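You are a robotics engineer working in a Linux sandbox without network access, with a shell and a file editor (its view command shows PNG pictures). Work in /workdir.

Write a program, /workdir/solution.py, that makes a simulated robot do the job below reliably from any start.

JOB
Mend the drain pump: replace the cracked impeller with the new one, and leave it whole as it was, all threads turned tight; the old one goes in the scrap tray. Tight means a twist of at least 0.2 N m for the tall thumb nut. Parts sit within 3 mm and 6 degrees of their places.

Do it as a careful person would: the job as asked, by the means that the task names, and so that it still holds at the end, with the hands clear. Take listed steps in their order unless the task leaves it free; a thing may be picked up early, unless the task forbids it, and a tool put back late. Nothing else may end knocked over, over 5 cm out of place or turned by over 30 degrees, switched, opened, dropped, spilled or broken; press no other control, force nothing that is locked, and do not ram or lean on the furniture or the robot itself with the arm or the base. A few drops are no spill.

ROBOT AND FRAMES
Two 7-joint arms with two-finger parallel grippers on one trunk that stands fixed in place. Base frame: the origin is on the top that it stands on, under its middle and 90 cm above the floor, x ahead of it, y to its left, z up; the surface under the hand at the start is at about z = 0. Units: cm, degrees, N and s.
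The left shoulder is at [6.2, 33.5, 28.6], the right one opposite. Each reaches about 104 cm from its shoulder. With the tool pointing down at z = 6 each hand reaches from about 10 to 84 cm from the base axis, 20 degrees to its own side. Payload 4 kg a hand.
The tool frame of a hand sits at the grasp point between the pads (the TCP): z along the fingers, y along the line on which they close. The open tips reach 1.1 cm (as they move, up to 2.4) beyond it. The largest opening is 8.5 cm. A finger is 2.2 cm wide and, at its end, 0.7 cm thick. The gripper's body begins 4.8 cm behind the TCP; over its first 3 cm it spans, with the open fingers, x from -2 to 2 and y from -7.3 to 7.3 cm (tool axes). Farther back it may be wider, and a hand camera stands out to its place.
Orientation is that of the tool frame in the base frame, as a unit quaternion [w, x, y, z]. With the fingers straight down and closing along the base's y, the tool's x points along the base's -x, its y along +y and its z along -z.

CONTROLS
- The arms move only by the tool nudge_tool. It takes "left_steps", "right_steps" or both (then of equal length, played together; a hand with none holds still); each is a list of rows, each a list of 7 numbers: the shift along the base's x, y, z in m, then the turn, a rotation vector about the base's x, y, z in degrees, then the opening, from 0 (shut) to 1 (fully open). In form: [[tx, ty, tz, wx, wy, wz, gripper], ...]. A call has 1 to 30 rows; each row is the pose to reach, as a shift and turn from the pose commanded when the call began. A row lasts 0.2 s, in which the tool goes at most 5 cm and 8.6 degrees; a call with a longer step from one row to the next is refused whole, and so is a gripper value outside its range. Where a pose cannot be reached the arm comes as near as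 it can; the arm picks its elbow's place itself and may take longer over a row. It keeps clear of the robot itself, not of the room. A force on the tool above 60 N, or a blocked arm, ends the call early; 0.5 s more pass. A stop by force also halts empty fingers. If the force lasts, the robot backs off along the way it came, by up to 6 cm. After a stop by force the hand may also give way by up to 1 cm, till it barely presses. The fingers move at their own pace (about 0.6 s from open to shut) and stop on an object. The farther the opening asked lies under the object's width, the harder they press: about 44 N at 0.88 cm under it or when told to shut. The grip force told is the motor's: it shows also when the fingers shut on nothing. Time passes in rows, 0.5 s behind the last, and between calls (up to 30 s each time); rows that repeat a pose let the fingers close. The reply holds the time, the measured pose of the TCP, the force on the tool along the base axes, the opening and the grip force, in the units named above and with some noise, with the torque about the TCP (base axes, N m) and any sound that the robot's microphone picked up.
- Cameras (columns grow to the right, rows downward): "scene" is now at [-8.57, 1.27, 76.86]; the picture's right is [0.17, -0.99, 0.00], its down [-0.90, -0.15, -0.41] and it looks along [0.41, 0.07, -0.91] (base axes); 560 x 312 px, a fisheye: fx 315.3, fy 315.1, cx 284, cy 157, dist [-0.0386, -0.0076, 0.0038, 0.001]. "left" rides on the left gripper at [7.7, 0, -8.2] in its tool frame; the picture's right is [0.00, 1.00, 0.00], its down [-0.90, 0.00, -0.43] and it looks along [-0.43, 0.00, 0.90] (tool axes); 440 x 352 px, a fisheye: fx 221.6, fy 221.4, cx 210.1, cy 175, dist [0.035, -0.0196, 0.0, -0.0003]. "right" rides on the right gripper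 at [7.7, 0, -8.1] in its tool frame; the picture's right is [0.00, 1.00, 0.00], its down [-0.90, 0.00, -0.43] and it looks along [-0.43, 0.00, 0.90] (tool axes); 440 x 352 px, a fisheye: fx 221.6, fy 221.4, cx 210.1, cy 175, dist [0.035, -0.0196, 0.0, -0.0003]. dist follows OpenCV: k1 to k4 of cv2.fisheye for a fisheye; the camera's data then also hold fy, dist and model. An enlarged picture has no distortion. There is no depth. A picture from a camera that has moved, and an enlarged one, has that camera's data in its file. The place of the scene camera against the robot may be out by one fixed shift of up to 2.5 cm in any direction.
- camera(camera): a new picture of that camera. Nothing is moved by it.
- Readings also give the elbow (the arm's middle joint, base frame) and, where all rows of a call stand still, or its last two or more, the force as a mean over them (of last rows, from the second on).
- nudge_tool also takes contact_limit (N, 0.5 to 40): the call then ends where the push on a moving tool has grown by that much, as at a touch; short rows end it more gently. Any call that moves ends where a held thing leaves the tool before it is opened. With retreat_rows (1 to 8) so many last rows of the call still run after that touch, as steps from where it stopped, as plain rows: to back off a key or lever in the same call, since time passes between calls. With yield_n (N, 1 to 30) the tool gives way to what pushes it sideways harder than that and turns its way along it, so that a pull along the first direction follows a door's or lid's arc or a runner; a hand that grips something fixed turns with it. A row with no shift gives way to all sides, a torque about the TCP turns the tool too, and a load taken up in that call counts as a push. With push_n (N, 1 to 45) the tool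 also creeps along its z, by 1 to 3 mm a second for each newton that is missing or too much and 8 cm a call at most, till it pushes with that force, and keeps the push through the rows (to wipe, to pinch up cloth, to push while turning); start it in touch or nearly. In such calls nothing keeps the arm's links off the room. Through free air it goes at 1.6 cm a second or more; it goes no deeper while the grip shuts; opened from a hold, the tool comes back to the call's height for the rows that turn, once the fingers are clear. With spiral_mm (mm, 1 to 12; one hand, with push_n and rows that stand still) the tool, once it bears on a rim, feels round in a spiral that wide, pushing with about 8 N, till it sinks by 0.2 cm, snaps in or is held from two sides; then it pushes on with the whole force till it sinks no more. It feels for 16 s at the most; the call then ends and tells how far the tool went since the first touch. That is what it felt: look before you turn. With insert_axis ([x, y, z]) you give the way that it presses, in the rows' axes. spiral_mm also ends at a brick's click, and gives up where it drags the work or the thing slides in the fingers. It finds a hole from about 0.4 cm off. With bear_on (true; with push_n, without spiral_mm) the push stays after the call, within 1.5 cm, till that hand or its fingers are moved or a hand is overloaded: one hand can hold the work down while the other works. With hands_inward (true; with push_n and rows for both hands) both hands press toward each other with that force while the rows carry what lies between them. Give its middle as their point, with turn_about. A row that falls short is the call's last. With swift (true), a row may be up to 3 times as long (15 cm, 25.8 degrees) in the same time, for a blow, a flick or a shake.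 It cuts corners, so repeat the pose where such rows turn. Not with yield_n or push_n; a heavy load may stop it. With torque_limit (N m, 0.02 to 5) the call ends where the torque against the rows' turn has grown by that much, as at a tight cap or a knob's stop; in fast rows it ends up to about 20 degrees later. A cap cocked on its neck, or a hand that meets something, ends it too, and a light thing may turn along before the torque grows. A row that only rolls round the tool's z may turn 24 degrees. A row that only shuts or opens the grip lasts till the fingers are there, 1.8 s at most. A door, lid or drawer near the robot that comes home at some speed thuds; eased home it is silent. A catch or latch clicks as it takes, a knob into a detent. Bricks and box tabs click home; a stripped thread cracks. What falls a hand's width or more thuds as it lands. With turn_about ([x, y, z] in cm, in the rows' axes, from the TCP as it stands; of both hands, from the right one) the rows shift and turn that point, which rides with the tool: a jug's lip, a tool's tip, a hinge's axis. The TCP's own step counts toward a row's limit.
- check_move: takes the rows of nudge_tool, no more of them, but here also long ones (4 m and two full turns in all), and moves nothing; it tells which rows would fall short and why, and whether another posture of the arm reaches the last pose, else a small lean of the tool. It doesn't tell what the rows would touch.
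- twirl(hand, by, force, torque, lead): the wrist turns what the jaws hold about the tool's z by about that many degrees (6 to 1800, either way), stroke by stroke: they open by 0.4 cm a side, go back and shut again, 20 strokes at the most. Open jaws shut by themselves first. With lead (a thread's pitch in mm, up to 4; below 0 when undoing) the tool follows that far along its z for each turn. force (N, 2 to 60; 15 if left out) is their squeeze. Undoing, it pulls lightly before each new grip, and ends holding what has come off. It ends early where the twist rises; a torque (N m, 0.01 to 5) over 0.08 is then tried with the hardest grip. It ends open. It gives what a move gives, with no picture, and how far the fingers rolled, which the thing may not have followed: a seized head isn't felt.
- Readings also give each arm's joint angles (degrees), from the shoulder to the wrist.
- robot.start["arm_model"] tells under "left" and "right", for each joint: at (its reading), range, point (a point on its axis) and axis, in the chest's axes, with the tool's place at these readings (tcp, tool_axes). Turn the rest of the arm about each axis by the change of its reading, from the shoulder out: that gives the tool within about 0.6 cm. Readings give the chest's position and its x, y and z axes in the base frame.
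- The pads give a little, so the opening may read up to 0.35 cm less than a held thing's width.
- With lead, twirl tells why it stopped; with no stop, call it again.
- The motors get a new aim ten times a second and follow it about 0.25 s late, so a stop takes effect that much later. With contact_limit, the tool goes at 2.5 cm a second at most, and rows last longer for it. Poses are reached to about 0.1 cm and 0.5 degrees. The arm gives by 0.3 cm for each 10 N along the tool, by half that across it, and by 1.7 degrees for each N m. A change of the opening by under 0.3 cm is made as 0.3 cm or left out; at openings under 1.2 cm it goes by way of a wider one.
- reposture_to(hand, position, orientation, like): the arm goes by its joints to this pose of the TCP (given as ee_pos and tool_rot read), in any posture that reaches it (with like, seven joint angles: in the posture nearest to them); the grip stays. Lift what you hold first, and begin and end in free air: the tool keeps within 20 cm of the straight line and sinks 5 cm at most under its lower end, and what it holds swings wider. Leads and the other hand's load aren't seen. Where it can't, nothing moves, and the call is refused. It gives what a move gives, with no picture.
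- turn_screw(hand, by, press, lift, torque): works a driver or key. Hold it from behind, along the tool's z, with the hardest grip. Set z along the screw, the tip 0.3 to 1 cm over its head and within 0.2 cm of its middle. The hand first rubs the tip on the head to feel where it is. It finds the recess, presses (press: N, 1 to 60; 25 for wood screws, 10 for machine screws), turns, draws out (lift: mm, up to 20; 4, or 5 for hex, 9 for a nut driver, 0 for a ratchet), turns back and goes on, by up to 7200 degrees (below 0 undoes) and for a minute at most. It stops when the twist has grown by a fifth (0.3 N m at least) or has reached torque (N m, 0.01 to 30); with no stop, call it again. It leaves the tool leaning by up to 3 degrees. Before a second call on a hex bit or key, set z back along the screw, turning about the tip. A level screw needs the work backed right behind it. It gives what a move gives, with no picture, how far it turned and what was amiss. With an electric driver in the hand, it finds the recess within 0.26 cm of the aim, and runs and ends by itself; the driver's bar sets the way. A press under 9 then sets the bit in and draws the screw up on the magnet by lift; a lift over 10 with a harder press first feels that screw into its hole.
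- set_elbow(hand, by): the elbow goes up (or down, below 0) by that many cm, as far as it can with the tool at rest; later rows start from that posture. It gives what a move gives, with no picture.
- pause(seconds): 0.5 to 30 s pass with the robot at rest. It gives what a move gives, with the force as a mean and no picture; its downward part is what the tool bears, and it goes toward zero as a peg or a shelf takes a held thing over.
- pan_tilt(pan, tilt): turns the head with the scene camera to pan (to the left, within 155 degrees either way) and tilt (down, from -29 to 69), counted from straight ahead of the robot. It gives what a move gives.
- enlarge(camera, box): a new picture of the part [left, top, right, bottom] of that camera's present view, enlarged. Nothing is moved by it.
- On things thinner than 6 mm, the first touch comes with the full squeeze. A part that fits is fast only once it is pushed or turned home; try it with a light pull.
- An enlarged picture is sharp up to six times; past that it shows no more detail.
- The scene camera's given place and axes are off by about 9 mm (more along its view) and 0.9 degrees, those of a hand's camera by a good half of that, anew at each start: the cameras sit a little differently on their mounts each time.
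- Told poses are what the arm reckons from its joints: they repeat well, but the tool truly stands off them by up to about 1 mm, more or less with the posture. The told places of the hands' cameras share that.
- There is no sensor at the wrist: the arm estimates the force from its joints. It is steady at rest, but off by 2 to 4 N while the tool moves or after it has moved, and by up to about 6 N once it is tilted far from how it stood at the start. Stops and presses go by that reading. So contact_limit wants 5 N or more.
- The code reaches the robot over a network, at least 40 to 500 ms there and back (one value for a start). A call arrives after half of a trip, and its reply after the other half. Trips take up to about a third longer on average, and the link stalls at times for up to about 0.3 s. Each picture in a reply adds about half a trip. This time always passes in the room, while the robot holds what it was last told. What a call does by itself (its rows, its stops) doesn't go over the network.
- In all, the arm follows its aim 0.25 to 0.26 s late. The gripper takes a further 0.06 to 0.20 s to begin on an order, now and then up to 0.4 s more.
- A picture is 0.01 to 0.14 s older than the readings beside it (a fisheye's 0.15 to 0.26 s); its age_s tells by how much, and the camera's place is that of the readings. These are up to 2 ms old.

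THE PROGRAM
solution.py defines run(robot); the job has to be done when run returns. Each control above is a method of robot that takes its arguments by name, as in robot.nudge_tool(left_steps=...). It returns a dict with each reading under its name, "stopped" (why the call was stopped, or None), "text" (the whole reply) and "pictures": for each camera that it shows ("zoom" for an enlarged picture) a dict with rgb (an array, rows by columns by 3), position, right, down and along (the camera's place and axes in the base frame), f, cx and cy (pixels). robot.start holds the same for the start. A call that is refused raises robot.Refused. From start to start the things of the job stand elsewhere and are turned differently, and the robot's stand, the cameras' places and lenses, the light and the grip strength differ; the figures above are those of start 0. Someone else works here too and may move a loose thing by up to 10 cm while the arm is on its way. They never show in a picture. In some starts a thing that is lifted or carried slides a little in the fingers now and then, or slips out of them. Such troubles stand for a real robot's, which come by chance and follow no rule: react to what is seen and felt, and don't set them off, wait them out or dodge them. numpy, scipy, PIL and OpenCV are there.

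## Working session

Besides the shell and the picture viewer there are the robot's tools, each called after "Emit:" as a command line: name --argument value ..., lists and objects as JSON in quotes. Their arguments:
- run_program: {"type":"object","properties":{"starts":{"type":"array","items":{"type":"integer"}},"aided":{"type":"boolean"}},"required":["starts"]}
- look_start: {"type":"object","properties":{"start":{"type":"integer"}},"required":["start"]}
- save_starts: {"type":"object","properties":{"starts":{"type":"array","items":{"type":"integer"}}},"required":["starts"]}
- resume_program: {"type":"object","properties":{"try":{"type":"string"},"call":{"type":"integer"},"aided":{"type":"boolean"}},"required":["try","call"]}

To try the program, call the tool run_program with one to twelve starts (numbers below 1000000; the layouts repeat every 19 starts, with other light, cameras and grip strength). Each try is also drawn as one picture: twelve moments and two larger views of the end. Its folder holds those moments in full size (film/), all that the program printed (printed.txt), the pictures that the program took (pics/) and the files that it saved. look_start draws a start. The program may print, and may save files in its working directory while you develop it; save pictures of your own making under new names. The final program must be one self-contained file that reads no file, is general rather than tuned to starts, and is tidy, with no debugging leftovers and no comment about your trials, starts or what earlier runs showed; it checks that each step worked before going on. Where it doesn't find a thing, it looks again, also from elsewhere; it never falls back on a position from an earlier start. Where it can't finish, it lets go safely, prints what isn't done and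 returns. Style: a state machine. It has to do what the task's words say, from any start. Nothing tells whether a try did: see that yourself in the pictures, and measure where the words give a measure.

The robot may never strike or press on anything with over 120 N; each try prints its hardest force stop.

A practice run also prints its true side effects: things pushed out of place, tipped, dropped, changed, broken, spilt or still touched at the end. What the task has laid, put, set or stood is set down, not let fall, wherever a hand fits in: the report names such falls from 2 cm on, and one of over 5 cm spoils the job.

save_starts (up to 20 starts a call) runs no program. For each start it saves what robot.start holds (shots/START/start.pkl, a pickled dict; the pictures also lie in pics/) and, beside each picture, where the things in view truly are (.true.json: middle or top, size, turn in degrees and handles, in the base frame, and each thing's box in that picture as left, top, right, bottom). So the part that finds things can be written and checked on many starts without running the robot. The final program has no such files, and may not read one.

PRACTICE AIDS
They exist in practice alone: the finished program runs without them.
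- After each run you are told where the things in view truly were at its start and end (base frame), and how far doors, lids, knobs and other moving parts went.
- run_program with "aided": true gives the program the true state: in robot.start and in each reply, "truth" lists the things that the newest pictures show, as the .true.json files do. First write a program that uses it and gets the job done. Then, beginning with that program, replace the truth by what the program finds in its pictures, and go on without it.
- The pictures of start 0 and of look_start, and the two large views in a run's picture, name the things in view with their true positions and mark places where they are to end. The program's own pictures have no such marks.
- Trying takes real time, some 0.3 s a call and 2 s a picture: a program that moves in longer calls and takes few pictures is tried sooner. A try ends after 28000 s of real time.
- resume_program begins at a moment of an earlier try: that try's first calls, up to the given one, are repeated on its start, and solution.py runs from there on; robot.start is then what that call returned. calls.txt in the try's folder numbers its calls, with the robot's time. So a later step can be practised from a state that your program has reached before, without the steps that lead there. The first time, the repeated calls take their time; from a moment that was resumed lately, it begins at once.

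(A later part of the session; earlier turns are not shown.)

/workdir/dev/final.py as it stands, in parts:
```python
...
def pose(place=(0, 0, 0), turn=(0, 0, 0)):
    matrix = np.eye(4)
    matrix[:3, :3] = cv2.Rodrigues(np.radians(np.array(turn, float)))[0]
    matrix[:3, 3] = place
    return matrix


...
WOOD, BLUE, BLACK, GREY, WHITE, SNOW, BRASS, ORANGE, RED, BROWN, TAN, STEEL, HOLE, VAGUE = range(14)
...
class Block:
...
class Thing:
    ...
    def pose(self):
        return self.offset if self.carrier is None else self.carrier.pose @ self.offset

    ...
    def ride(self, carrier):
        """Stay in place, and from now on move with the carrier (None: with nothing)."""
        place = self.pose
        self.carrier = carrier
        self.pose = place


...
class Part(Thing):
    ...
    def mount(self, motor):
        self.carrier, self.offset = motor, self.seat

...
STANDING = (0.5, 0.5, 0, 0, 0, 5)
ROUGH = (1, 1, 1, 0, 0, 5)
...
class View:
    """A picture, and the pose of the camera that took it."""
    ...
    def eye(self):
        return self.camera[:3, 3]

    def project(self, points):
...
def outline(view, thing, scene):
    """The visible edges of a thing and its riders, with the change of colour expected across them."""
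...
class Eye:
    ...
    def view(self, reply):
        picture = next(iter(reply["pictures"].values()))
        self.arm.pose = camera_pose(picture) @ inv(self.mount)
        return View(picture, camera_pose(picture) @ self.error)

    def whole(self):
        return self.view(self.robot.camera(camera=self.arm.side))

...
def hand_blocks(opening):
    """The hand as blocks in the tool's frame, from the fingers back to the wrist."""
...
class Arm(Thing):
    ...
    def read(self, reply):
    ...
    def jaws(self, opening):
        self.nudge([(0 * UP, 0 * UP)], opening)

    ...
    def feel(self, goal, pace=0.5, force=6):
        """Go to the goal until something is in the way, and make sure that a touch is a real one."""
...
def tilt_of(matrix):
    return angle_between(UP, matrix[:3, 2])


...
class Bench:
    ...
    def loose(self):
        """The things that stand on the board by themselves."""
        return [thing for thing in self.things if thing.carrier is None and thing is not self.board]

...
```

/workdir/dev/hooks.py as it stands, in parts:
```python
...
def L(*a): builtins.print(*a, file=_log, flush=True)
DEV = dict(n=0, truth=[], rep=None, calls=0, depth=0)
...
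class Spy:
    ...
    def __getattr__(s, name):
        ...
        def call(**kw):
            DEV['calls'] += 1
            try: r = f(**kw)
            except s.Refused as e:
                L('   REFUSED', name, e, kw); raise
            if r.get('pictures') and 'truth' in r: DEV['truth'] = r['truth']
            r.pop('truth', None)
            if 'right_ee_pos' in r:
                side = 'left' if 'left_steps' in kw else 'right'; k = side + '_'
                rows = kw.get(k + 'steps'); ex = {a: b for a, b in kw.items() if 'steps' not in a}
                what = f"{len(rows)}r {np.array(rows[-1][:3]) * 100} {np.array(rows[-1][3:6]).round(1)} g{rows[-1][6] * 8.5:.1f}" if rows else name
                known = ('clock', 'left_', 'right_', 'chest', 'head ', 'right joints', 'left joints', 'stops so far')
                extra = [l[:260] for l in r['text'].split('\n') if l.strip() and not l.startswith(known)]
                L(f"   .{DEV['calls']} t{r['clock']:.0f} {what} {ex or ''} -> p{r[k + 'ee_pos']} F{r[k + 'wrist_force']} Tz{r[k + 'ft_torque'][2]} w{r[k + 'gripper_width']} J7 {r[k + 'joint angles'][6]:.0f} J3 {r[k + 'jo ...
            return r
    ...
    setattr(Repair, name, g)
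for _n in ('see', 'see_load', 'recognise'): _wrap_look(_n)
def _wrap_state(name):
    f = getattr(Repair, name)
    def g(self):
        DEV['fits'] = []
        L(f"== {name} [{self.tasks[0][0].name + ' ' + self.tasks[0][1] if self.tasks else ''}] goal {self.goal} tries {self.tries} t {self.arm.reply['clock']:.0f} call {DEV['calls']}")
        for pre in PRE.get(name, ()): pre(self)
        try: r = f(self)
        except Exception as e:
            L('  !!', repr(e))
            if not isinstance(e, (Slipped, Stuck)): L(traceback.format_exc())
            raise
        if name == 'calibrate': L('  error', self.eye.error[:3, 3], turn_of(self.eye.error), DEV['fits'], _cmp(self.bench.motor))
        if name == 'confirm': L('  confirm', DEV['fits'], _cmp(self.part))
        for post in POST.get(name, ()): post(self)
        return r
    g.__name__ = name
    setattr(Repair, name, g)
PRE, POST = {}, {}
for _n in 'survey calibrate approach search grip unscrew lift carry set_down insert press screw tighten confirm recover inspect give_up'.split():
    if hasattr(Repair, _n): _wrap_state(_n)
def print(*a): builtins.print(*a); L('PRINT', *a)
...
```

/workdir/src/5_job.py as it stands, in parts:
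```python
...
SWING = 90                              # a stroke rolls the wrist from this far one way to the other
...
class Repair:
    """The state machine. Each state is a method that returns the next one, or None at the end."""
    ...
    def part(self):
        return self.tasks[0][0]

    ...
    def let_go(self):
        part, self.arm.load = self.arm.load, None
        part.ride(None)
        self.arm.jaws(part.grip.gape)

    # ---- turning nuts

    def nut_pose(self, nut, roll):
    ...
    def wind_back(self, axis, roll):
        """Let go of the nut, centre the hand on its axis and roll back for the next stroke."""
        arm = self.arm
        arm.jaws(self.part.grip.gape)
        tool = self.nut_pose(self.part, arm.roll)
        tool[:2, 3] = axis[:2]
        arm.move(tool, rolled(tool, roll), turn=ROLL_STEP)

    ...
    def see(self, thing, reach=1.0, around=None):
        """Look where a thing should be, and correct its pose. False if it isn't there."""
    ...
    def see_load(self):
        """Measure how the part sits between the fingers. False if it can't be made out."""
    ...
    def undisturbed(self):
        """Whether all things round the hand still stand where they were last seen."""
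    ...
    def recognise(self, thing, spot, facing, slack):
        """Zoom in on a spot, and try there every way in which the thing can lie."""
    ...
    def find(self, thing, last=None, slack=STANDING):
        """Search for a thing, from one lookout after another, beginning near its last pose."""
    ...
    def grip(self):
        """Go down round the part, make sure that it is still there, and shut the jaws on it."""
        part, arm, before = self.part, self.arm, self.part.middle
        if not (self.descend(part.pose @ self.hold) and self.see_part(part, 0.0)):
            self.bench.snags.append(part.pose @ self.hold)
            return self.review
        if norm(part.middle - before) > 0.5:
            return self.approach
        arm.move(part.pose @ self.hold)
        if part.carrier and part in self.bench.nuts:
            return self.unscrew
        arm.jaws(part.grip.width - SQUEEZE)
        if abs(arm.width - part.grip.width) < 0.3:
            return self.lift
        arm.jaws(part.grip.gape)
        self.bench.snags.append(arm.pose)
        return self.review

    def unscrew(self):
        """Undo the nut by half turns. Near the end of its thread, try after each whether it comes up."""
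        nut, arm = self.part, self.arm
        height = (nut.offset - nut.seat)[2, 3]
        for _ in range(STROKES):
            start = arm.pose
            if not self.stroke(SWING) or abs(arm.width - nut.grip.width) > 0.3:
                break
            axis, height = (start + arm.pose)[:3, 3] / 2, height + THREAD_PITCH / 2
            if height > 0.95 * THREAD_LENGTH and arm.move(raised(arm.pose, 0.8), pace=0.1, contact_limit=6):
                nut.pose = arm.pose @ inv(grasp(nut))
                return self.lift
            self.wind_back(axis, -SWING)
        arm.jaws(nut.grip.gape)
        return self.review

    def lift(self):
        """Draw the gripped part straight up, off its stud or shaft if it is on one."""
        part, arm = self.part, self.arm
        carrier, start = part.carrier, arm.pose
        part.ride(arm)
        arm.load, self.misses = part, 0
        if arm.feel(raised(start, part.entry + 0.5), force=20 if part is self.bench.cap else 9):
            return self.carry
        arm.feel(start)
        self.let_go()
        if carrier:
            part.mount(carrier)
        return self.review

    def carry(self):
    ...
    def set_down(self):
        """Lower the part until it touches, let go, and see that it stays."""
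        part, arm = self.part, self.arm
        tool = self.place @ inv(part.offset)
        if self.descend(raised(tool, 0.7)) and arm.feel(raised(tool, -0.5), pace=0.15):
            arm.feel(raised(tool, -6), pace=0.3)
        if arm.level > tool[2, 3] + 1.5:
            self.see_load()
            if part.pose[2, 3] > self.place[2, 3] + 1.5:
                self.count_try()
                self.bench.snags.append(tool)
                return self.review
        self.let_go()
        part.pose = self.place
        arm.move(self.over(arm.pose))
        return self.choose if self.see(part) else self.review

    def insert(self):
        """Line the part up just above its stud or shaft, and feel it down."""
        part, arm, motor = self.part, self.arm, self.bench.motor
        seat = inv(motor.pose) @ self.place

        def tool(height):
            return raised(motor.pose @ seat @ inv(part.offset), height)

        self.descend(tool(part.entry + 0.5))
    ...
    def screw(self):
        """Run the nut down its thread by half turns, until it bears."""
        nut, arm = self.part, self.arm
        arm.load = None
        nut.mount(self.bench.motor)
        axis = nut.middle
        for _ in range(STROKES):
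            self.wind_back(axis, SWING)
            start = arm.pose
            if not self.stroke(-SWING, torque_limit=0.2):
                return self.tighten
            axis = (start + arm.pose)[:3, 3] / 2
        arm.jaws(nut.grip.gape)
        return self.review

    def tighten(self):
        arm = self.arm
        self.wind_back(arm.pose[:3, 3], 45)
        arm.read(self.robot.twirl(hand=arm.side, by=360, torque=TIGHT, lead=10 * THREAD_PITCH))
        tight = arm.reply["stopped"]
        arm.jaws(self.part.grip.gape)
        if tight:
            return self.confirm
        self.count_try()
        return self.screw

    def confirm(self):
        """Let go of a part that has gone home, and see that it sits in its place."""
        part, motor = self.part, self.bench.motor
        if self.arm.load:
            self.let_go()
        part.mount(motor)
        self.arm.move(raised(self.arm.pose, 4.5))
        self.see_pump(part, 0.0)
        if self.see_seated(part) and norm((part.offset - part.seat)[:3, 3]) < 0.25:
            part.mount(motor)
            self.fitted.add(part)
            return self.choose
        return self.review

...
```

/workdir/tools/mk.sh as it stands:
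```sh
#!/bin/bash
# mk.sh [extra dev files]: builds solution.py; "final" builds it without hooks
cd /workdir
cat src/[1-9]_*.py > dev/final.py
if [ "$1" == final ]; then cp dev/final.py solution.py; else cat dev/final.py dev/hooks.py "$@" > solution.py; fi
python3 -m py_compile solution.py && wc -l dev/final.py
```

```bash
cd /workdir && python3 - <<'E'
def sub(path, old, new):
    s=open(path).read(); assert s.count(old)==1, (path, old, s.count(old))
    open(path,'w').write(s.replace(old,new))
p='src/5_job.py'
sub(p,'''        arm.jaws(part.grip.gape)
        self.bench.snags.append(arm.pose)
        return self.review
''','''        self.bench.snags.append(arm.pose)
        return self.recover
''')
sub(p,'''            self.wind_back(axis, -SWING)
        arm.jaws(nut.grip.gape)
        return self.review
''','''            self.wind_back(axis, -SWING)
        return self.recover
''')
sub(p,'''        carrier, start = part.carrier, arm.pose
''','''        start = arm.pose
''')
sub(p,'''        arm.feel(start)
        self.let_go()
        if carrier:
            part.mount(carrier)
        return self.review
''','''        arm.feel(start)
        return self.recover
''')
sub(p,'''            axis = (start + arm.pose)[:3, 3] / 2
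        arm.jaws(nut.grip.gape)
        return self.review
''','''            axis = (start + arm.pose)[:3, 3] / 2
        return self.recover
''')
sub(p,'''            return self.choose
        return self.review

    def recover(self):
        """A part has slipped out: take the hand away and search for the part."""
        part, self.arm.load = self.arm.load, None
        part.ride(None)
        self.arm.jaws(part.grip.gape)
        self.find(part, part.pose)
''','''            return self.choose
        return self.recover

    def recover(self):
        """The part has slipped out, or isn't as thought: take the hand away and search for it."""
        self.let_go()
        self.find(self.part, self.part.pose)
''')
sub(p,'''        part, self.arm.load = self.arm.load, None
        part.ride(None)
        self.arm.jaws(part.grip.gape)
''','''        self.arm.load = None
        self.part.ride(None)
        self.arm.jaws(self.part.grip.gape)
''')
sub(p,'''        if self.arm.load:
            self.let_go()
        part.mount(motor)
''','''        self.let_go()
        part.mount(motor)
''')
sub(p,'''        tight = arm.reply["stopped"]
        arm.jaws(self.part.grip.gape)
        if tight:
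''','''        if arm.reply["stopped"]:
''')
h='dev/hooks.py'
sub(h,"for _n in ('see', 'see_load', 'recognise')","for _n in ('see', 'see_load', 'see_seated', 'recognise')")
sub(h,"'survey calibrate approach search grip","'survey calibrate review approach grip")
sub(h,"tries {self.tries} t","tries {self.tries[self.tasks[0]] if self.tasks else 0} t")
sub(h,"def _wrap_state(name):","""_und = Repair.undisturbed
def _und2(self):
    DEV['fits'] = []; r = _und(self); L(f"  #{DEV['n']} undisturbed {r} {' '.join(DEV['fits'])}"); return r
Repair.undisturbed = _und2
def _wrap_state(name):""")
sub(h,"side = 'left' if 'left_steps' in kw else 'right'","side = 'left' if 'left_steps' in kw or kw.get('hand') == 'left' else 'right'")
E
tools/mk.sh; cat > dev/off.py <<'E'
# offline helpers: rebuild a Repair from a stored picture
from final import *
import final, pickle,time,sys,glob,re
np.set_printoptions(precision=2,suppress=True,linewidth=170)
class R: pass
_st=pickle.load(open('/workdir/shots/0/start.pkl','rb'))
def load(f):
    p=pickle.load(open(f,'rb')); rob=R(); rob.start=_st
    rep=Repair(rob); b=rep.bench; arm=rep.arm
    arm.pose=p['tool']; arm.width=p['width']
    arm.solids=[Block(VAGUE,*(np.sort(bl,axis=0)+[[-0.1],[0.1]])) for bl in hand_blocks(arm.width)]
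    names={t.name:t for t in b.things}; names['hand']=arm
    for n,(c,o) in p['state'].items():
        names[n].carrier=None if c is None else names[c]; names[n].offset=o
        if c=='hand': arm.load=names[n]
    if p['board'] is not None: b.board.solids=[Block(BLUE,*p['board'])]
    v=View(p['picture'],p['camera']); rep.eye.zoom=lambda *a: v; rep.eye.whole=lambda: v
    return rep,v,p,names
def overlay(view,things,scene,out):
    im=view.picture['rgb'][:,:,::-1].copy()
    for th in things:
        for u,v in view.project(outline(view,th,scene).points): cv2.circle(im,(int(u*16),int(v*16)),10,(0,255,0),-1,cv2.LINE_AA,4)
    cv2.imwrite(out,im)
FITS=[]
_fit=final.fit
def _f2(*a):
    r=_fit(*a); FITS.append('%.2f/%d'%r); return r
final.fit=_f2
def yaw(t): return round(np.degrees(np.arctan2(t.pose[1,0],t.pose[0,0])),1)
E
cat > dev/t3.py <<'E'
from off import *
for s in (0,3,10,17):
    d=f'../runs/008_start{s}/'
    for f in sorted(glob.glob(d+'o*impeller.jpg'))[:14]:
        n=f.split('/o')[-1][:3]; rep,v,p,names=load(d+f'p{n}.pkl'); th=rep.bench.old if 'cracked' in f else rep.bench.new
        tr=[x for x in p['truth'] if x['name']==th.name]; FITS.clear(); t0=time.time()
        if 'load' in f: ok=rep.see_load()
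        elif 'recog' in f: ok=rep.recognise(th,np.array(tr[0]['centre'])+[.3,-.3,0],0,STANDING)
        else: ok=rep.see(th,1.0)
        print(s,f.split('/o')[-1][:16],ok,FITS,ok and tr and (th.middle-tr[0]['centre'],round((yaw(th)-tr[0]['yaw']-90+30)%60-30,1),round(tilt_of(th.pose))),'%.1f'%(time.time()-t0))
    rep,v,p,names=load(d+'p003.pkl'); FITS.clear(); t0=time.time(); tr=[x for x in p['truth'] if x['name']=='pump motor'][0]
    print('pump',rep.recognise(rep.bench.motor,np.array(tr['centre'])+[.5,.5,0],0,ROUGH),FITS,rep.bench.motor.middle,yaw(rep.bench.motor),'%.1f'%(time.time()-t0))
    for f in sorted(glob.glob(d+'o*whole.jpg'))[3:14]:
        n=f.split('/o')[-1][:3]; rep,v,p,names=load(d+f'p{n}.pkl'); FITS.clear()
        if any(t.offset is None for t in rep.bench.loose()): continue
        print('   whole',n,rep.undisturbed(),FITS)
E
cd dev && python3 t3.py
```

```text
1319 dev/final.py
0 007_recognise_ne True ['0.88/632', '0.30/687', '0.23/644', '0.22/323', '0.31/555', '0.29/362', '0.31/623'] (array([ 0.17, -0.29,  0.  ]), np.float64(0.3), 0) 3.4
0 040_see_load_cra True ['0.94/536', '0.95/536', '0.95/536'] (array([-0.16, -0.  , -0.09]), np.float64(0.3), 0) 0.4
0 041_see_crackedi True ['0.94/735'] (array([-0.15,  0.03,  0.  ]), np.float64(0.3), 0) 0.2
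0 042_see_newimpel True ['0.96/688'] (array([-0.11,  0.1 ,  0.  ]), np.float64(0.1), 0) 0.1
0 043_see_newimpel False ['0.13/472'] False 0.1
0 044_see_newimpel True ['0.96/685'] (array([-0.12,  0.06,  0.  ]), np.float64(0.0), 0) 0.1
0 045_see_newimpel False ['0.11/466'] False 0.1
0 046_see_newimpel True ['0.96/685'] (array([-0.12,  0.06,  0.  ]), np.float64(0.0), 0) 0.1
0 047_see_newimpel False ['0.11/449'] False 0.1
0 048_see_newimpel True ['0.96/686'] (array([-0.11,  0.07,  0.  ]), np.float64(0.0), 0) 0.1
0 049_see_newimpel False ['0.09/495'] False 0.1
0 050_see_newimpel True ['0.96/686'] (array([-0.11,  0.09,  0.  ]), np.float64(0.0), 0) 0.1
0 051_see_newimpel False ['0.12/451'] False 0.2
0 052_see_newimpel True ['0.96/685'] (array([-0.12,  0.08,  0.  ]), np.float64(0.0), 0) 0.1
pump True ['0.92/353', '0.85/357', '0.64/334', '0.69/331', '0.49/352', '0.47/359', '0.48/348'] [28.42 11.08  5.74] 0.4 8.8
   whole 014 True ['0.75/394', '1.00/40', '0.82/581']
   whole 019 True ['0.65/177', '0.00/0', '0.99/255', '0.88/540']
   whole 024 True ['0.88/356', '0.94/80', '0.91/285', '0.96/283', '0.00/0']
   whole 029 True ['0.00/0', '0.00/0', '0.94/220', '0.81/278', '0.00/0', '0.87/642']
   whole 034 True ['0.88/485', '0.84/58', '0.00/0', '0.00/0', '1.00/194', '1.00/89', '0.89/390']
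3 007_recognise_ne True ['0.86/628', '0.31/708', '0.29/323', '0.31/687', '0.86/628', '0.23/632', '0.31/340'] (array([-0.16,  0.41, -0.  ]), np.float64(0.2), 0) 3.2
pump True ['0.89/384', '0.73/390', '0.65/348', '0.43/378', '0.44/373', '0.49/379', '0.58/342'] [33.27 11.4   5.56] -0.0 8.9
10 020_recognise_ne True ['0.80/681', '0.40/682', '0.80/681', '0.22/560', '0.32/333', '0.20/684', '0.31/336'] (array([ 0.31,  0.1 , -0.  ]), np.float64(0.3), 0) 3.3
pump True ['0.84/458', '0.70/455', '0.65/451', '0.46/419', '0.84/458', '0.48/420', '0.47/435'] [32.71 16.34  4.42] -0.6 9.0
   whole 027 True ['0.65/373', '0.49/50', '0.99/77']
   whole 029 True ['0.67/384', '0.42/69', '0.83/579']
   whole 034 True ['0.82/217', '0.00/0', '0.98/253', '0.91/543']
   whole 039 True ['0.56/363', '0.35/143', '0.98/171', '0.74/34', '0.83/341']
   whole 044 True ['0.00/0', '0.00/0', '0.99/118', '0.94/275', '0.00/0', '0.85/693']
   whole 046 True ['0.76/125', '0.00/0', '0.98/232', '0.93/256', '1.00/181', '0.92/628']
17 007_recognise_ne True ['0.97/637', '0.33/304', '0.32/687', '0.35/581', '0.34/578', '0.29/681', '0.26/466'] (array([-0.34, -0.32,  0.  ]), np.float64(0.3), 0) 3.3
17 040_see_load_cra True ['0.35/530', '0.96/551', '0.96/551'] (array([ 0.01, -0.07, -0.01]), np.float64(0.7), 0) 0.3
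17 042_see_load_cra True ['0.43/556', '0.90/583', '0.90/583'] (array([-0.06, -0.01,  0.02]), np.float64(0.9), 0) 0.2
17 044_see_load_cra True ['0.95/583', '0.95/583', '0.95/583'] (array([-0.02, -0.03, -0.08]), np.float64(0.3), 0) 0.3
17 046_see_load_cra True ['0.90/583', '0.90/584', '0.90/584'] (array([ 0.01,  0.  , -0.08]), np.float64(0.2), 0) 0.2
17 048_see_load_cra True ['0.95/583', '0.95/583', '0.95/583'] (array([-0.  ,  0.  ,  0.03]), np.float64(0.8), 0) 0.3
17 050_see_load_cra True ['0.95/583', '0.95/583', '0.95/583'] (array([-0.01, -0.06,  0.  ]), np.float64(0.1), 0) 0.3
17 052_see_load_cra True ['0.91/583', '0.90/583', '0.90/583'] (array([ 0.01, -0.  ,  0.01]), np.float64(0.0), 0) 0.3
17 054_recognise_cr True ['0.86/790', '0.44/333', '0.43/345', '0.42/348', '0.43/338', '0.19/628', '0.26/579'] (array([ 0.12, -0.04,  0.  ]), np.float64(-0.1), 0) 3.4
17 055_see_crackedi False ['0.36/717'] False 0.2
17 056_see_crackedi False ['0.22/611'] False 0.2
17 057_see_crackedi False ['0.36/717'] False 0.2
17 058_see_crackedi False ['0.23/611'] False 0.2
17 059_see_crackedi True ['0.89/714'] (array([-0.  , -0.06,  0.  ]), np.float64(-0.2), 0) 0.2
pump True ['0.94/346', '0.82/367', '0.65/342', '0.67/329', '0.51/349', '0.52/343', '0.51/352'] [26.53 11.33  5.48] -0.9 9.1
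   whole 014 True ['0.82/394', '0.99/50', '0.86/581']
   whole 019 True ['0.83/295', '0.00/0', '0.92/275', '0.66/329']
   whole 024 True ['0.75/184', '0.00/0', '1.00/224', '0.93/264', '0.90/556']
   whole 029 True ['0.83/31', '0.00/0', '0.95/225', '0.00/0', '0.86/254', '0.87/684']
   whole 034 True ['0.84/487', '0.89/62', '0.89/18', '0.00/0', '0.92/286', '0.90/62', '0.00/0']
   whole 039 True ['0.99/162', '0.00/0', '0.96/277', '0.98/230', '1.00/281', '0.90/99', '0.00/0', '0.00/0']
   whole 041 True ['0.00/0', '0.00/0', '0.00/0', '0.00/0', '0.00/0', '0.94/359', '0.00/0', '0.90/797']
   whole 043 True ['0.96/213', '0.00/0', '0.98/280', '0.96/229', '0.97/281', '0.90/124', '0.00/0', '0.57/47']
   whole 045 True ['0.00/0', '0.00/0', '0.00/0', '0.00/0', '0.00/0', '0.95/376', '0.00/0', '0.90/812']
   whole 047 True ['0.96/217', '0.00/0', '0.96/283', '0.98/228', '0.99/283', '0.90/122', '0.00/0', '0.53/49']
```

Emit:
run_program --starts '[3,5,10,17]' --aided true

```text
start 3: the program ran to its end; ended at 431 s after 240 calls; force stops 1, the hardest at 64 N; side effects: none; picture: runs/009_start3/film.png
truly, at the start (base frame, cm): pump motor middle [33.5, 11.0, 5.4], turned -90.0 degrees; new impeller middle [31.5, -20.0, 1.8], turned -90.0 degrees; pump housing middle [33.6, 11.0, 10.4], turned -90.0 degrees; tall thumb nut middle [38.9, 11.0, 9.9], turned -90.0 degrees; tall thumb nut middle [31.2, 15.9, 9.9], turned -90.0 degrees; tall thumb nut middle [31.2, 6.1, 9.9], turned -90.0 degrees; scrap top [28.5, 30.0, 1.3], turned -90.0 degrees; starch trigger middle [45.4, 60.3, 18.1], turned to -0.0 degrees (shut 0.0, open 20.0); stain remover trigger middle [61.5, 59.7, 18.1], turned to -0.0 degrees (shut 0.0, open 20.0); starch spray bottle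 middle [48.9, 61.0, 11.6], turned -170.0 degrees; iron heat dial middle [62.5, 28.5, 7.9], turned to 0.0 degrees (shut 0.0, open 270.0); leaflet middle [59.0, -12.8, 13.7], turned -90.0 degrees; stain remover spray bottle middle [64.9, 60.9, 11.6], turned -160.0 degrees; blue project board middle [34.5, 11.0, 0.5], turned -90.0 degrees; iron middle [62.5, 30.0, 7.6], turned -90.0 degrees; clothes brush middle [31.0, 61.0, 1.8], turned -176.0 degrees
truly, at the end (base frame, cm): pump motor middle [34.0, 11.2, 5.4], turned -87.0 degrees; new impeller middle [31.5, -20.0, 1.8], turned -90.0 degrees; pump housing middle [34.1, 11.2, 10.4], turned -87.0 degrees; tall thumb nut middle [39.4, 11.5, 10.1], turned 140.0 degrees; tall thumb nut middle [31.5, 16.0, 9.9], turned -87.0 degrees; tall thumb nut middle [32.0, 6.2, 9.9], turned -87.0 degrees; scrap top [28.5, 30.0, 1.3], turned -90.0 degrees; starch trigger middle [45.4, 60.3, 18.1], turned to -0.0 degrees (shut 0.0, open 20.0); blue project board middle [34.5, 11.0, 0.5], turned -90.0 degrees; scrap tray middle [28.5, 30.0, 2.3], turned -90.0 degrees; clothes brush middle [31.0, 61.0, 1.8], turned -176.0 degrees; starch spray bottle middle [48.9, 61.0, 11.6], turned -170.0 degrees; stain remover trigger middle [61.5, 59.7, 18.1], turned to -0.0 degrees (shut 0.0, open 20.0); iron heat dial middle [62.5, 28.5, 7.9], turned to 0.0 degrees (shut 0.0, open 270.0); iron middle [62.5, 30.0, 7.6], turned -90.0 degrees
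truly, parts that move: starch trigger turns from 0 (shut) to 20 (open) degrees: -0 at the start, -0 to -0 on the way, -0 at the end; stain remover trigger turns from 0 (shut) to 20 (open) degrees: -0 at the start, -0 to -0 on the way, -0 at the end; iron heat dial turns from 0 (shut) to 270 (open) degrees: 0 at the start, 0 to 0 on the way, 0 at the end; steamer lid turns from 0 (shut) to 95 (open) degrees: -0 at the start, -0 to -0 on the way, -0 at the end
Stopping: too many tries with the thumb nut 1
Not done: the thumb nut 1 is not set aside.
Not done: the thumb nut 2 is not set aside.
Not done: the thumb nut 3 is not set aside.
Not done: the housing is not set aside.
Not done: the shaft cap is not set aside.
Not done: the cracked impeller is not put in the scrap tray.
Not done: the new impeller is not fitted.
Not done: the shaft cap is not fitted.
Not done: the housing is not fitted.
Not done: the thumb nut 3 is not fitted.
Not done: the thumb nut 2 is not fitted.
Not done: the thumb nut 1 is not fitted.

start 5: the program ran to its end; ended at 1905 s after 896 calls; force stops 1, the hardest at 67 N; side effects: none; picture: runs/009_start5/film.png
truly, at the start (base frame, cm): pump motor middle [28.5, 11.0, 5.4], turned -90.0 degrees; new impeller middle [26.5, -20.0, 1.8], turned -90.0 degrees; pump housing middle [28.6, 11.0, 10.4], turned -90.0 degrees; shaft cap middle [28.5, 11.0, 9.9], turned -90.0 degrees; tall thumb nut middle [33.9, 11.0, 9.9], turned -90.0 degrees; tall thumb nut middle [26.2, 15.9, 9.9], turned -90.0 degrees; tall thumb nut middle [26.2, 6.1, 9.9], turned -90.0 degrees; cracked impeller middle [28.5, 11.0, 8.2], turned -90.0 degrees; scrap top [23.5, 30.0, 1.3], turned -90.0 degrees; starch trigger middle [40.4, 60.3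, 18.1], turned to -0.0 degrees (shut 0.0, open 20.0); leaflet middle [54.0, -12.8, 13.7], turned -90.0 degrees; blue project board middle [29.5, 11.0, 0.5], turned -90.0 degrees; iron heat dial middle [57.5, 28.5, 7.9], turned to 0.0 degrees (shut 0.0, open 270.0); stain remover trigger middle [56.5, 59.7, 18.1], turned to -0.0 degrees (shut 0.0, open 20.0); starch spray bottle middle [43.9, 61.0, 11.6], turned -170.0 degrees; iron cord middle [62.2, 1.9, 3.4]
truly, at the end (base frame, cm): pump motor middle [28.6, 10.6, 5.4], turned -100.0 degrees; new impeller middle [28.6, 10.6, 8.2], turned -100.0 degrees; pump housing middle [28.6, 10.6, 10.4], turned -100.0 degrees; shaft cap middle [28.6, 10.6, 9.9], turned 121.0 degrees; tall thumb nut middle [33.9, 9.7, 9.9], turned 57.0 degrees; tall thumb nut middle [27.2, 15.9, 9.9], turned 61.0 degrees; tall thumb nut middle [25.5, 6.2, 9.9], turned 56.0 degrees; cracked impeller middle [23.7, 30.1, 2.2], turned -170.0 degrees; scrap top [23.5, 30.1, 1.3], turned -90.0 degrees; blue project board middle [29.5, 11.1, 0.5], turned -90.0 degrees; scrap tray middle [23.5, 30.1, 2.3], turned -90.0 degrees; starch trigger middle [40.4, 60.3, 18.1], turned to -0.0 degrees (shut 0.0, open 20.0); iron heat dial middle [57.5, 28.5, 7.9], turned to 0.0 degrees (shut 0.0, open 270.0); iron middle [57.5, 30.0, 7.6], turned -90.0 degrees; clothes brush middle [26.0, 61.0, 1.8], turned -176.0 degrees; starch spray bottle middle [43.9, 61.0, 11.6], turned -170.0 degrees
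truly, parts that move: starch trigger turns from 0 (shut) to 20 (open) degrees: -0 at the start, -0 to -0 on the way, -0 at the end; iron heat dial turns from 0 (shut) to 270 (open) degrees: 0 at the start, 0 to 0 on the way, 0 at the end; stain remover trigger turns from 0 (shut) to 20 (open) degrees: -0 at the start, -0 to -0 on the way, -0 at the end; steamer lid turns from 0 (shut) to 95 (open) degrees: -0 at the start, -0 to -0 on the way, -0 at the end; steam button slides from 0 (shut) to 3 (open) mm: -0 at the start, -0 to -0 on the way, -0 at the end

start 10: the program ran to its end; ended at 427 s after 220 calls; force stops 0; side effects: airer door was changed; airer door is still touched; picture: runs/009_start10/film.png
truly, at the start (base frame, cm): pump motor middle [32.2, 16.5, 5.4], turned -91.0 degrees; new impeller middle [29.9, -14.5, 1.8], turned -91.0 degrees; pump housing middle [32.2, 16.5, 10.4], turned -91.0 degrees; tall thumb nut middle [37.6, 16.4, 9.9], turned -91.0 degrees; tall thumb nut middle [29.9, 21.4, 9.9], turned -91.0 degrees; tall thumb nut middle [29.8, 11.6, 9.9], turned -91.0 degrees; scrap top [27.3, 35.5, 1.3], turned -91.0 degrees; starch trigger middle [45.4, 65.3, 18.1], turned to -0.0 degrees (shut 0.0, open 20.0); starch spray bottle middle [48.9, 66.0, 11.6], turned -170.0 degrees; stain remover trigger middle [61.5, 64.7, 18.1], turned to -0.0 degrees (shut 0.0, open 20.0); leaflet middle [59.0, -7.8, 13.7], turned -90.0 degrees; scrap tray middle [27.3, 35.5, 2.3], turned -91.0 degrees; iron heat dial middle [62.5, 33.5, 7.9], turned to 0.0 degrees (shut 0.0, open 270.0); clothes brush middle [31.0, 66.0, 1.8], turned -176.0 degrees; blue project board middle [33.2, 16.4, 0.5], turned -91.0 degrees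; stain remover spray bottle middle [64.9, 65.9, 11.6], turned -160.0 degrees
truly, at the end (base frame, cm): pump motor middle [32.4, 16.4, 5.4], turned -88.0 degrees; new impeller middle [29.9, -14.5, 1.8], turned -91.0 degrees; pump housing middle [32.5, 16.4, 10.4], turned -88.0 degrees; tall thumb nut middle [37.8, 16.6, 10.2], turned 102.0 degrees; tall thumb nut middle [30.0, 21.3, 9.9], turned -88.0 degrees; tall thumb nut middle [30.2, 11.5, 9.9], turned -88.0 degrees; scrap top [27.3, 35.5, 1.3], turned -91.0 degrees; steamer lid middle [55.0, -36.7, 15.5], turned to -0.0 degrees (shut 0.0, open 95.0); leaflet middle [59.0, -7.8, 13.7], turned -90.0 degrees; steamer switch middle [55.0, -30.7, 5.6], turned to -0.0 degrees (shut 0.0, open 50.0); garment steamer middle [52.1, -40.4, 11.8], turned -90.0 degrees; lint roller middle [27.0, -40.0, 2.6], turned -85.0 degrees; clothes brush middle [31.0, 66.0, 1.8], turned -176.0 degrees; blue project board middle [33.2, 16.5, 0.5], turned -91.0 degrees; starch trigger middle [45.4, 65.3, 18.1], turned to -0.0 degrees (shut 0.0, open 20.0)
truly, parts that move: starch trigger turns from 0 (shut) to 20 (open) degrees: -0 at the start, -0 to -0 on the way, -0 at the end; stain remover trigger turns from 0 (shut) to 20 (open) degrees: -0 at the start, -0 to -0 on the way, -0 at the end; iron heat dial turns from 0 (shut) to 270 (open) degrees: 0 at the start, 0 to 0 on the way, 0 at the end; steamer lid turns from 0 (shut) to 95 (open) degrees: -0 at the start, -0 to -0 on the way, -0 at the end; steam button slides from 0 (shut) to 3 (open) mm: -0 at the start, -0 to -0 on the way, -0 at the end; steamer switch turns from 0 (shut) to 50 (open) degrees: -0 at the start, -0 to -0 on the way, -0 at the end
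Stopping: too many tries with the thumb nut 1
Not done: the thumb nut 1 is not set aside.
Not done: the thumb nut 2 is not set aside.
Not done: the thumb nut 3 is not set aside.
Not done: the housing is not set aside.
Not done: the shaft cap is not set aside.
Not done: the cracked impeller is not put in the scrap tray.
Not done: the new impeller is not fitted.
Not done: the shaft cap is not fitted.
Not done: the housing is not fitted.
Not done: the thumb nut 3 is not fitted.
Not done: the thumb nut 2 is not fitted.
Not done: the thumb nut 1 is not fitted.

start 17: the program ran to its end; ended at 440 s after 221 calls; force stops 1, the hardest at 65 N; side effects: none; picture: runs/009_start17/film.png
truly, at the start (base frame, cm): pump motor middle [27.0, 11.5, 5.4], turned -91.0 degrees; new impeller middle [24.4, -19.5, 1.8], turned -91.0 degrees; pump housing middle [27.1, 11.5, 10.4], turned -91.0 degrees; shaft cap middle [27.0, 11.5, 9.9], turned -91.0 degrees; tall thumb nut middle [32.4, 11.4, 9.9], turned -91.0 degrees; tall thumb nut middle [24.8, 16.4, 9.9], turned -91.0 degrees; tall thumb nut middle [24.6, 6.6, 9.9], turned -91.0 degrees; cracked impeller middle [27.0, 11.5, 8.2], turned -91.0 degrees; scrap top [22.3, 30.5, 1.3], turned -91.0 degrees; starch trigger middle [40.4, 60.3, 18.1], turned to -0.0 degrees (shut 0.0, open 20.0); stain remover trigger middle [56.5, 59.7, 18.1], turned to -0.0 degrees (shut 0.0, open 20.0); blue project board middle [28.0, 11.4, 0.5], turned -91.0 degrees; starch spray bottle middle [43.9, 61.0, 11.6], turned -170.0 degrees; leaflet middle [54.0, -12.8, 13.7], turned -90.0 degrees; iron heat dial middle [57.5, 28.5, 7.9], turned to 0.0 degrees (shut 0.0, open 270.0); iron plug middle [67.8, -5.0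, 17.2], turned -90.0 degrees
truly, at the end (base frame, cm): pump motor middle [27.3, 11.6, 5.4], turned -89.0 degrees; new impeller middle [24.4, -19.5, 1.8], turned -91.0 degrees; pump housing middle [27.3, 11.6, 10.4], turned -89.0 degrees; tall thumb nut middle [32.7, 11.7, 10.5], turned -87.0 degrees; tall thumb nut middle [24.9, 16.5, 9.9], turned -89.0 degrees; tall thumb nut middle [25.1, 6.7, 9.9], turned -89.0 degrees; scrap top [22.3, 30.6, 1.3], turned -91.0 degrees; starch trigger middle [40.4, 60.3, 18.1], turned to -0.0 degrees (shut 0.0, open 20.0); leaflet middle [54.0, -12.8, 13.7], turned -90.0 degrees; starch spray bottle middle [43.9, 61.0, 11.6], turned -170.0 degrees; clothes brush middle [26.0, 61.0, 1.8], turned -176.0 degrees; steamer lid middle [50.0, -41.7, 15.5], turned to -0.0 degrees (shut 0.0, open 95.0); stain remover trigger middle [56.5, 59.7, 18.1], turned to -0.0 degrees (shut 0.0, open 20.0); garment steamer middle [47.1, -45.4, 11.8], turned -90.0 degrees; iron plug middle [67.8, -5.0, 17.2], turned -90.0 degrees; blue project board middle [28.0, 11.5, 0.5], turned -91.0 degrees
truly, parts that move: starch trigger turns from 0 (shut) to 20 (open) degrees: -0 at the start, -0 to -0 on the way, -0 at the end; stain remover trigger turns from 0 (shut) to 20 (open) degrees: -0 at the start, -0 to -0 on the way, -0 at the end; iron heat dial turns from 0 (shut) to 270 (open) degrees: 0 at the start, 0 to 0 on the way, 0 at the end; drying cabinet heat dial turns from 0 (shut) to 120 (open) degrees: 0 at the start, 0 to 0 on the way, 0 at the end; steamer lid turns from 0 (shut) to 95 (open) degrees: -0 at the start, -0 to -0 on the way, -0 at the end
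Stopping: too many tries with the thumb nut 1
Not done: the thumb nut 1 is not set aside.
Not done: the thumb nut 2 is not set aside.
Not done: the thumb nut 3 is not set aside.
Not done: the housing is not set aside.
Not done: the shaft cap is not set aside.
Not done: the cracked impeller is not put in the scrap tray.
Not done: the new impeller is not fitted.
Not done: the shaft cap is not fitted.
Not done: the housing is not fitted.
Not done: the thumb nut 3 is not fitted.
Not done: the thumb nut 2 is not fitted.
Not done: the thumb nut 1 is not fitted.
```

```bash
cd /workdir; for s in 3 5 10 17; do sed -n 2,4p runs/009_start$s/log.txt | cut -c1-420; done; awk '/== approach/{f=1} f' runs/009_start3/log.txt | head -44 | cut -c1-330
```

```text
   .1 t1 2r [0.   0.   2.36] [ 0. -0.  0.] g8.5  -> p[45.91, 44.15, 36.0] F[-1.1, 1.8, -0.6] Tz-0.13 w8.53 J7 -147 J3 59
   .2 t7 reposture_to {'hand': 'left', 'position': [6, 78, 36], 'orientation': [0, 0.7071, 0.7071, 0], 'like': [-90, 10, 0, 85, 0, 85, 0]} -> p[27.51, 69.24, 34.85] F[0.6, -0.5, -0.9] Tz0.12 w8.53 J7 -53 J3 20 stopped (left hand): the force on the tool passed its limit at 64 N (the readings are from after the stop); the commanded pose is now the measured one
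   .3 t8 4r [-5.58  5.17 -5.22] [ -0.1  -0.1 -10. ] g8.5  -> p[31.95, 2.07, 29.96] F[-0.1, 0.4, -0.8] Tz-0.03 w8.53 J7 116 J3 -2
   .1 t1 2r [0.   0.   3.37] [ 0. -0.  0.] g8.5  -> p[40.04, 36.7, 35.99] F[0.7, 1.3, 0.0] Tz-0.15 w8.52 J7 149 J3 76
   .2 t9 reposture_to {'hand': 'left', 'position': [6, 78, 36], 'orientation': [0, 0.7071, 0.7071, 0], 'like': [-90, 10, 0, 85, 0, 85, 0]} -> p[19.42, 71.81, 39.74] F[2.5, 2.0, 0.2] Tz-0.12 w8.52 J7 16 J3 8 stopped (left hand): the force on the tool passed its limit at 67 N (the readings are from after the stop); the commanded pose is now the measured one
   .3 t10 3r [-5.62  0.96  1.88] [-0.   0.  -9.9] g8.5  -> p[31.95, 1.99, 30.02] F[-0.1, 1.0, 0.2] Tz-0.05 w8.52 J7 116 J3 -1
   .1 t1 3r [0.   0.   7.36] [0. 0. 0.] g8.5  -> p[40.53, 47.86, 36.02] F[-0.2, -0.4, 0.9] Tz-0.16 w8.53 J7 -150 J3 36
   .2 t10 reposture_to {'hand': 'left', 'position': [6, 78, 36], 'orientation': [0, 0.7071, 0.7071, 0], 'like': [-90, 10, 0, 85, 0, 85, 0]} -> p[5.59, 75.03, 35.65] F[-7.6, -41.8, -5.9] Tz0.48 w8.53 J7 3 J3 10
   .3 t11 3r [-5.65  1.2  -0.66] [-0.   0.  -9.9] g8.5  -> p[32.02, 1.99, 30.02] F[2.1, -0.1, 1.2] Tz0.03 w8.53 J7 117 J3 -0
   .1 t1 2r [0.   0.   0.35] [-0.  0.  0.] g8.5  -> p[44.94, 43.71, 36.03] F[-0.1, 1.1, -0.9] Tz-0.16 w8.52 J7 -150 J3 56
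   .2 t7 reposture_to {'hand': 'left', 'position': [6, 78, 36], 'orientation': [0, 0.7071, 0.7071, 0], 'like': [-90, 10, 0, 85, 0, 85, 0]} -> p[26.85, 69.25, 35.39] F[3.3, -0.8, 3.4] Tz-0.08 w8.52 J7 -50 J3 20 stopped (left hand): the force on the tool passed its limit at 65 N (the readings are from after the stop); the commanded pose is now the measured one
   .3 t8 3r [-5.13 -3.79  0.6 ] [  0.   0. -10.] g8.5  -> p[31.99, 1.99, 30.01] F[-0.4, 1.4, 0.0] Tz0.0 w8.52 J7 117 J3 2
== approach [thumb nut 1 set aside] goal None tries 0 t 39 call 23
   .24 t54 21r [  6.6   -5.59 -10.32] [   0.     0.4 -166.6] g3.5  -> p[37.52, 12.41, 19.64] F[0.2, -0.1, 0.5] Tz0.05 w3.51 J7 -32 J3 40
   .25 t56 6r [ 1.57 -1.33 -2.46] [ -0.    0.  -39.7] g3.5  -> p[39.15, 11.02, 17.29] F[-1.0, 1.5, -0.5] Tz0.06 w3.51 J7 -64 J3 49
  #15 see pump True 0.83/100 at [33.6  11.11  5.4 ] yaw -0.4 tilt 0.0 | err [0.1  0.11 0.  ] true yaw 0 tilt 0 cpu 0.3
  #15 undisturbed True 
== grip [thumb nut 1 set aside] goal set aside tries 1 t 56 call 26
   .27 t58 2r [-0.2  -0.06  0.  ] [-0.3  0.2 -0.2] g3.5  -> p[38.93, 11.0, 17.29] F[0.9, -1.5, -0.4] Tz0.04 w3.51 J7 -65 J3 49
   .28 t60 9r [ 0.07  0.07 -3.91] [ 0.1  0.1 -0.2] g3.5 {'contact_limit': 6} -> p[38.99, 11.01, 13.29] F[-0.8, -0.8, -0.4] Tz0.22 w3.51 J7 -63 J3 47
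  #16 see pump True 0.73/113 at [33.64 11.1   5.4 ] yaw -0.4 tilt 0.0 | err [0.14 0.1  0.  ] true yaw 0 tilt 0 cpu 0.2
   .30 t61 2r [-0.03 -0.06  0.08] [ 0.1 -0.4  0.2] g3.5  -> p[38.96, 11.04, 13.44] F[0.6, 0.0, 0.0] Tz0.11 w3.51 J7 -63 J3 47
== unscrew [thumb nut 1 set aside] goal set aside tries 1 t 61 call 30
   .31 t65 11r [0.   0.   0.05] [   0.2   -0.5 -179.8] g1.3  -> p[39.09, 10.83, 13.25] F[1.5, -2.9, -5.1] Tz0.02 w2.48 J7 59 J3 -57
   .32 t67 1r [0. 0. 0.] [0. 0. 0.] g3.5  -> p[39.1, 10.83, 13.26] F[0.2, 0.4, 0.2] Tz0.0 w3.51 J7 59 J3 -57
   .33 t70 11r [-0.07  0.1   0.12] [ -0.6   0.4 179.2] g3.5  -> p[38.86, 11.08, 13.6] F[-0.4, 0.6, -0.3] Tz0.05 w3.51 J7 -50 J3 76
   .34 t74 11r [0.   0.   0.05] [   1.7    0.6 -178.9] g1.3  -> p[39.15, 10.85, 13.35] F[0.2, -4.2, -5.5] Tz-0.03 w2.48 J7 58 J3 -57
   .35 t76 1r [0. 0. 0.] [0. 0. 0.] g3.5  -> p[39.16, 10.87, 13.37] F[-0.3, 0.9, -0.8] Tz-0.01 w3.51 J7 59 J3 -57
   .36 t79 11r [-0.16  0.1   0.01] [ -1.6  -0.2 179.1] g3.5  -> p[38.72, 11.17, 13.67] F[-0.9, -0.4, 0.1] Tz-0.01 w3.51 J7 -51 J3 76
   .37 t83 11r [0.   0.   0.05] [   1.4   -0.5 -178.4] g1.3  -> p[39.23, 10.95, 13.54] F[4.9, -4.3, -5.4] Tz0.07 w2.48 J7 58 J3 -57
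   .38 t85 1r [0. 0. 0.] [0. 0. 0.] g3.5  -> p[39.36, 10.97, 13.46] F[0.9, -0.6, 0.2] Tz0.04 w3.51 J7 59 J3 -57
   .39 t88 11r [-0.39  0.09 -0.08] [ -1.9   0.6 178.9] g3.5  -> p[38.33, 11.35, 13.65] F[-0.5, 0.6, -0.4] Tz-0.03 w3.56 J7 -50 J3 76
   .40 t92 11r [0.   0.   0.05] [   2.7    0.2 -178.8] g1.3  -> p[39.43, 10.89, 14.01] F[12.0, -4.2, 2.5] Tz-0.07 w2.48 J7 58 J3 -57
== recover [thumb nut 1 set aside] goal set aside tries 1 t 92 call 40
   .41 t94 1r [0. 0. 0.] [0. 0. 0.] g3.5  -> p[39.58, 10.86, 13.89] F[0.4, -0.8, 0.4] Tz0.0 w3.51 J7 58 J3 -57
   .42 t95 2r [0.   0.   3.44] [ 0.  0. -0.] g3.5  -> p[38.34, 11.33, 17.14] F[-0.5, 0.7, -1.9] Tz0.01 w3.51 J7 60 J3 -58
   .43 t96 5r [ 2.66 -5.33 12.86] [-0.6  1.  25.2] g8.5  -> p[41.01, 5.86, 30.03] F[0.5, -0.3, -1.5] Tz-0.09 w8.53 J7 93 J3 -69
  #17 see_seated thumb nut 1 True 0.61/179 at [39.05 11.09 11.63] yaw -0.4 tilt 0.0 | err [-0.35 -0.41  1.53] true yaw 230 tilt 0 cpu 0.1
== review [thumb nut 1 set aside] goal set aside tries 1 t 96 call 44
   .45 t98 5r [-9.98 12.1  -0.06] [-0.1  0.  -0.1] g8.5  -> p[31.05, 18.08, 29.83] F[0.1, -1.2, -0.5] Tz0.08 w8.53 J7 82 J3 -65
  #18 see scrap tray True 0.56/140 at [34.1  61.26  1.4 ] yaw 0.3 tilt 0.0 | err [ 5.6  31.26 -0.9 ] true yaw 0 tilt 0 cpu 0.1
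  #19 see pump True 0.79/404 at [34.12 11.19  5.4 ] yaw 2.7 tilt 0.0 | err [ 0.12 -0.01 -0.  ] true yaw 3 tilt 0 cpu 0.4
   .48 t101 10r [  0.98 -34.05   0.09] [0.1 0.  0. ] g8.5  -> p[31.96, -16.0, 30.02] F[-0.9, -0.1, -0.1] Tz0.07 w8.53 J7 98 J3 -100
  #20 see new impeller True 0.83/835 at [ 31.44 -20.06   1.8 ] yaw -0.2 tilt 0.0 | err [-0.06 -0.06 -0.  ] true yaw 0 tilt 0 cpu 0.1
== approach [thumb nut 1 set aside] goal set aside tries 1 t 101 call 49
   .50 t106 21r [  6.1   22.17 -10.12] [  -0.2    0.1 -166.8] g3.5  -> p[38.07, 6.16, 19.92] F[-0.5, -1.0, -1.5] Tz0.03 w3.51 J7 -62 J3 -30
   .51 t108 6r [ 1.45  5.28 -2.41] [ -0.   -0.  -39.7] g3.5  -> p[39.54, 11.48, 17.44] F[-0.7, -0.7, -0.6] Tz0.06 w3.51 J7 -98 J3 -18
  #21 see pump False 0.25/106 at [34.12 11.19  5.4 ] yaw 2.7 tilt 0.0 | err [ 0.12 -0.01 -0.  ] true yaw 3 tilt 0 cpu 0.3
== review [thumb nut 1 set aside] goal set aside tries 2 t 108 call 52
   .53 t113 21r [-6.97  5.18 10.15] [  0.3  -0.1 166.7] g8.5  -> p[32.6, 16.63, 27.61] F[0.4, -1.6, -1.1] Tz0.0 w8.53 J7 46 J3 -57
   .54 t115 6r [-1.66  1.23  2.42] [ 0.  -0.  39.7] g8.5  -> p[30.9, 17.9, 30.07] F[-0.3, -0.5, -0.5] Tz0.07 w8.53 J7 82 J3 -64
  #22 see scrap tray False 0.53/143 at [34.1  61.26  1.4 ] yaw 0.3 tilt 0.0 | err [ 5.6  31.26 -0.9 ] true yaw 0 tilt 0 cpu 0.1
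  #23 see pump True 0.79/401 at [34.13 11.18  5.4 ] yaw 2.7 tilt 0.0 | err [ 0.13 -0.02 -0.  ] true yaw 3 tilt 0 cpu 0.4
   .57 t118 10r [  1.1  -33.9   -0.09] [-0.1 -0.   0.2] g8.5  -> p[31.98, -16.07, 29.93] F[0.2, -0.3, -0.2] Tz0.03 w8.53 J7 98 J3 -99
  #24 see new impeller True 0.83/835 at [ 31.45 -20.06   1.8 ] yaw -0.2 tilt 0.0 | err [-0.05 -0.06 -0.  ] true yaw 0 tilt 0 cpu 0.2
   .59 t121 11r [-6.96 39.07  0.04] [ 0.1 -0.1  0.1] g8.5  -> p[24.95, 23.02, 29.99] F[-0.1, -1.3, -1.4] Tz0.04 w8.53 J7 78 J3 -60
```

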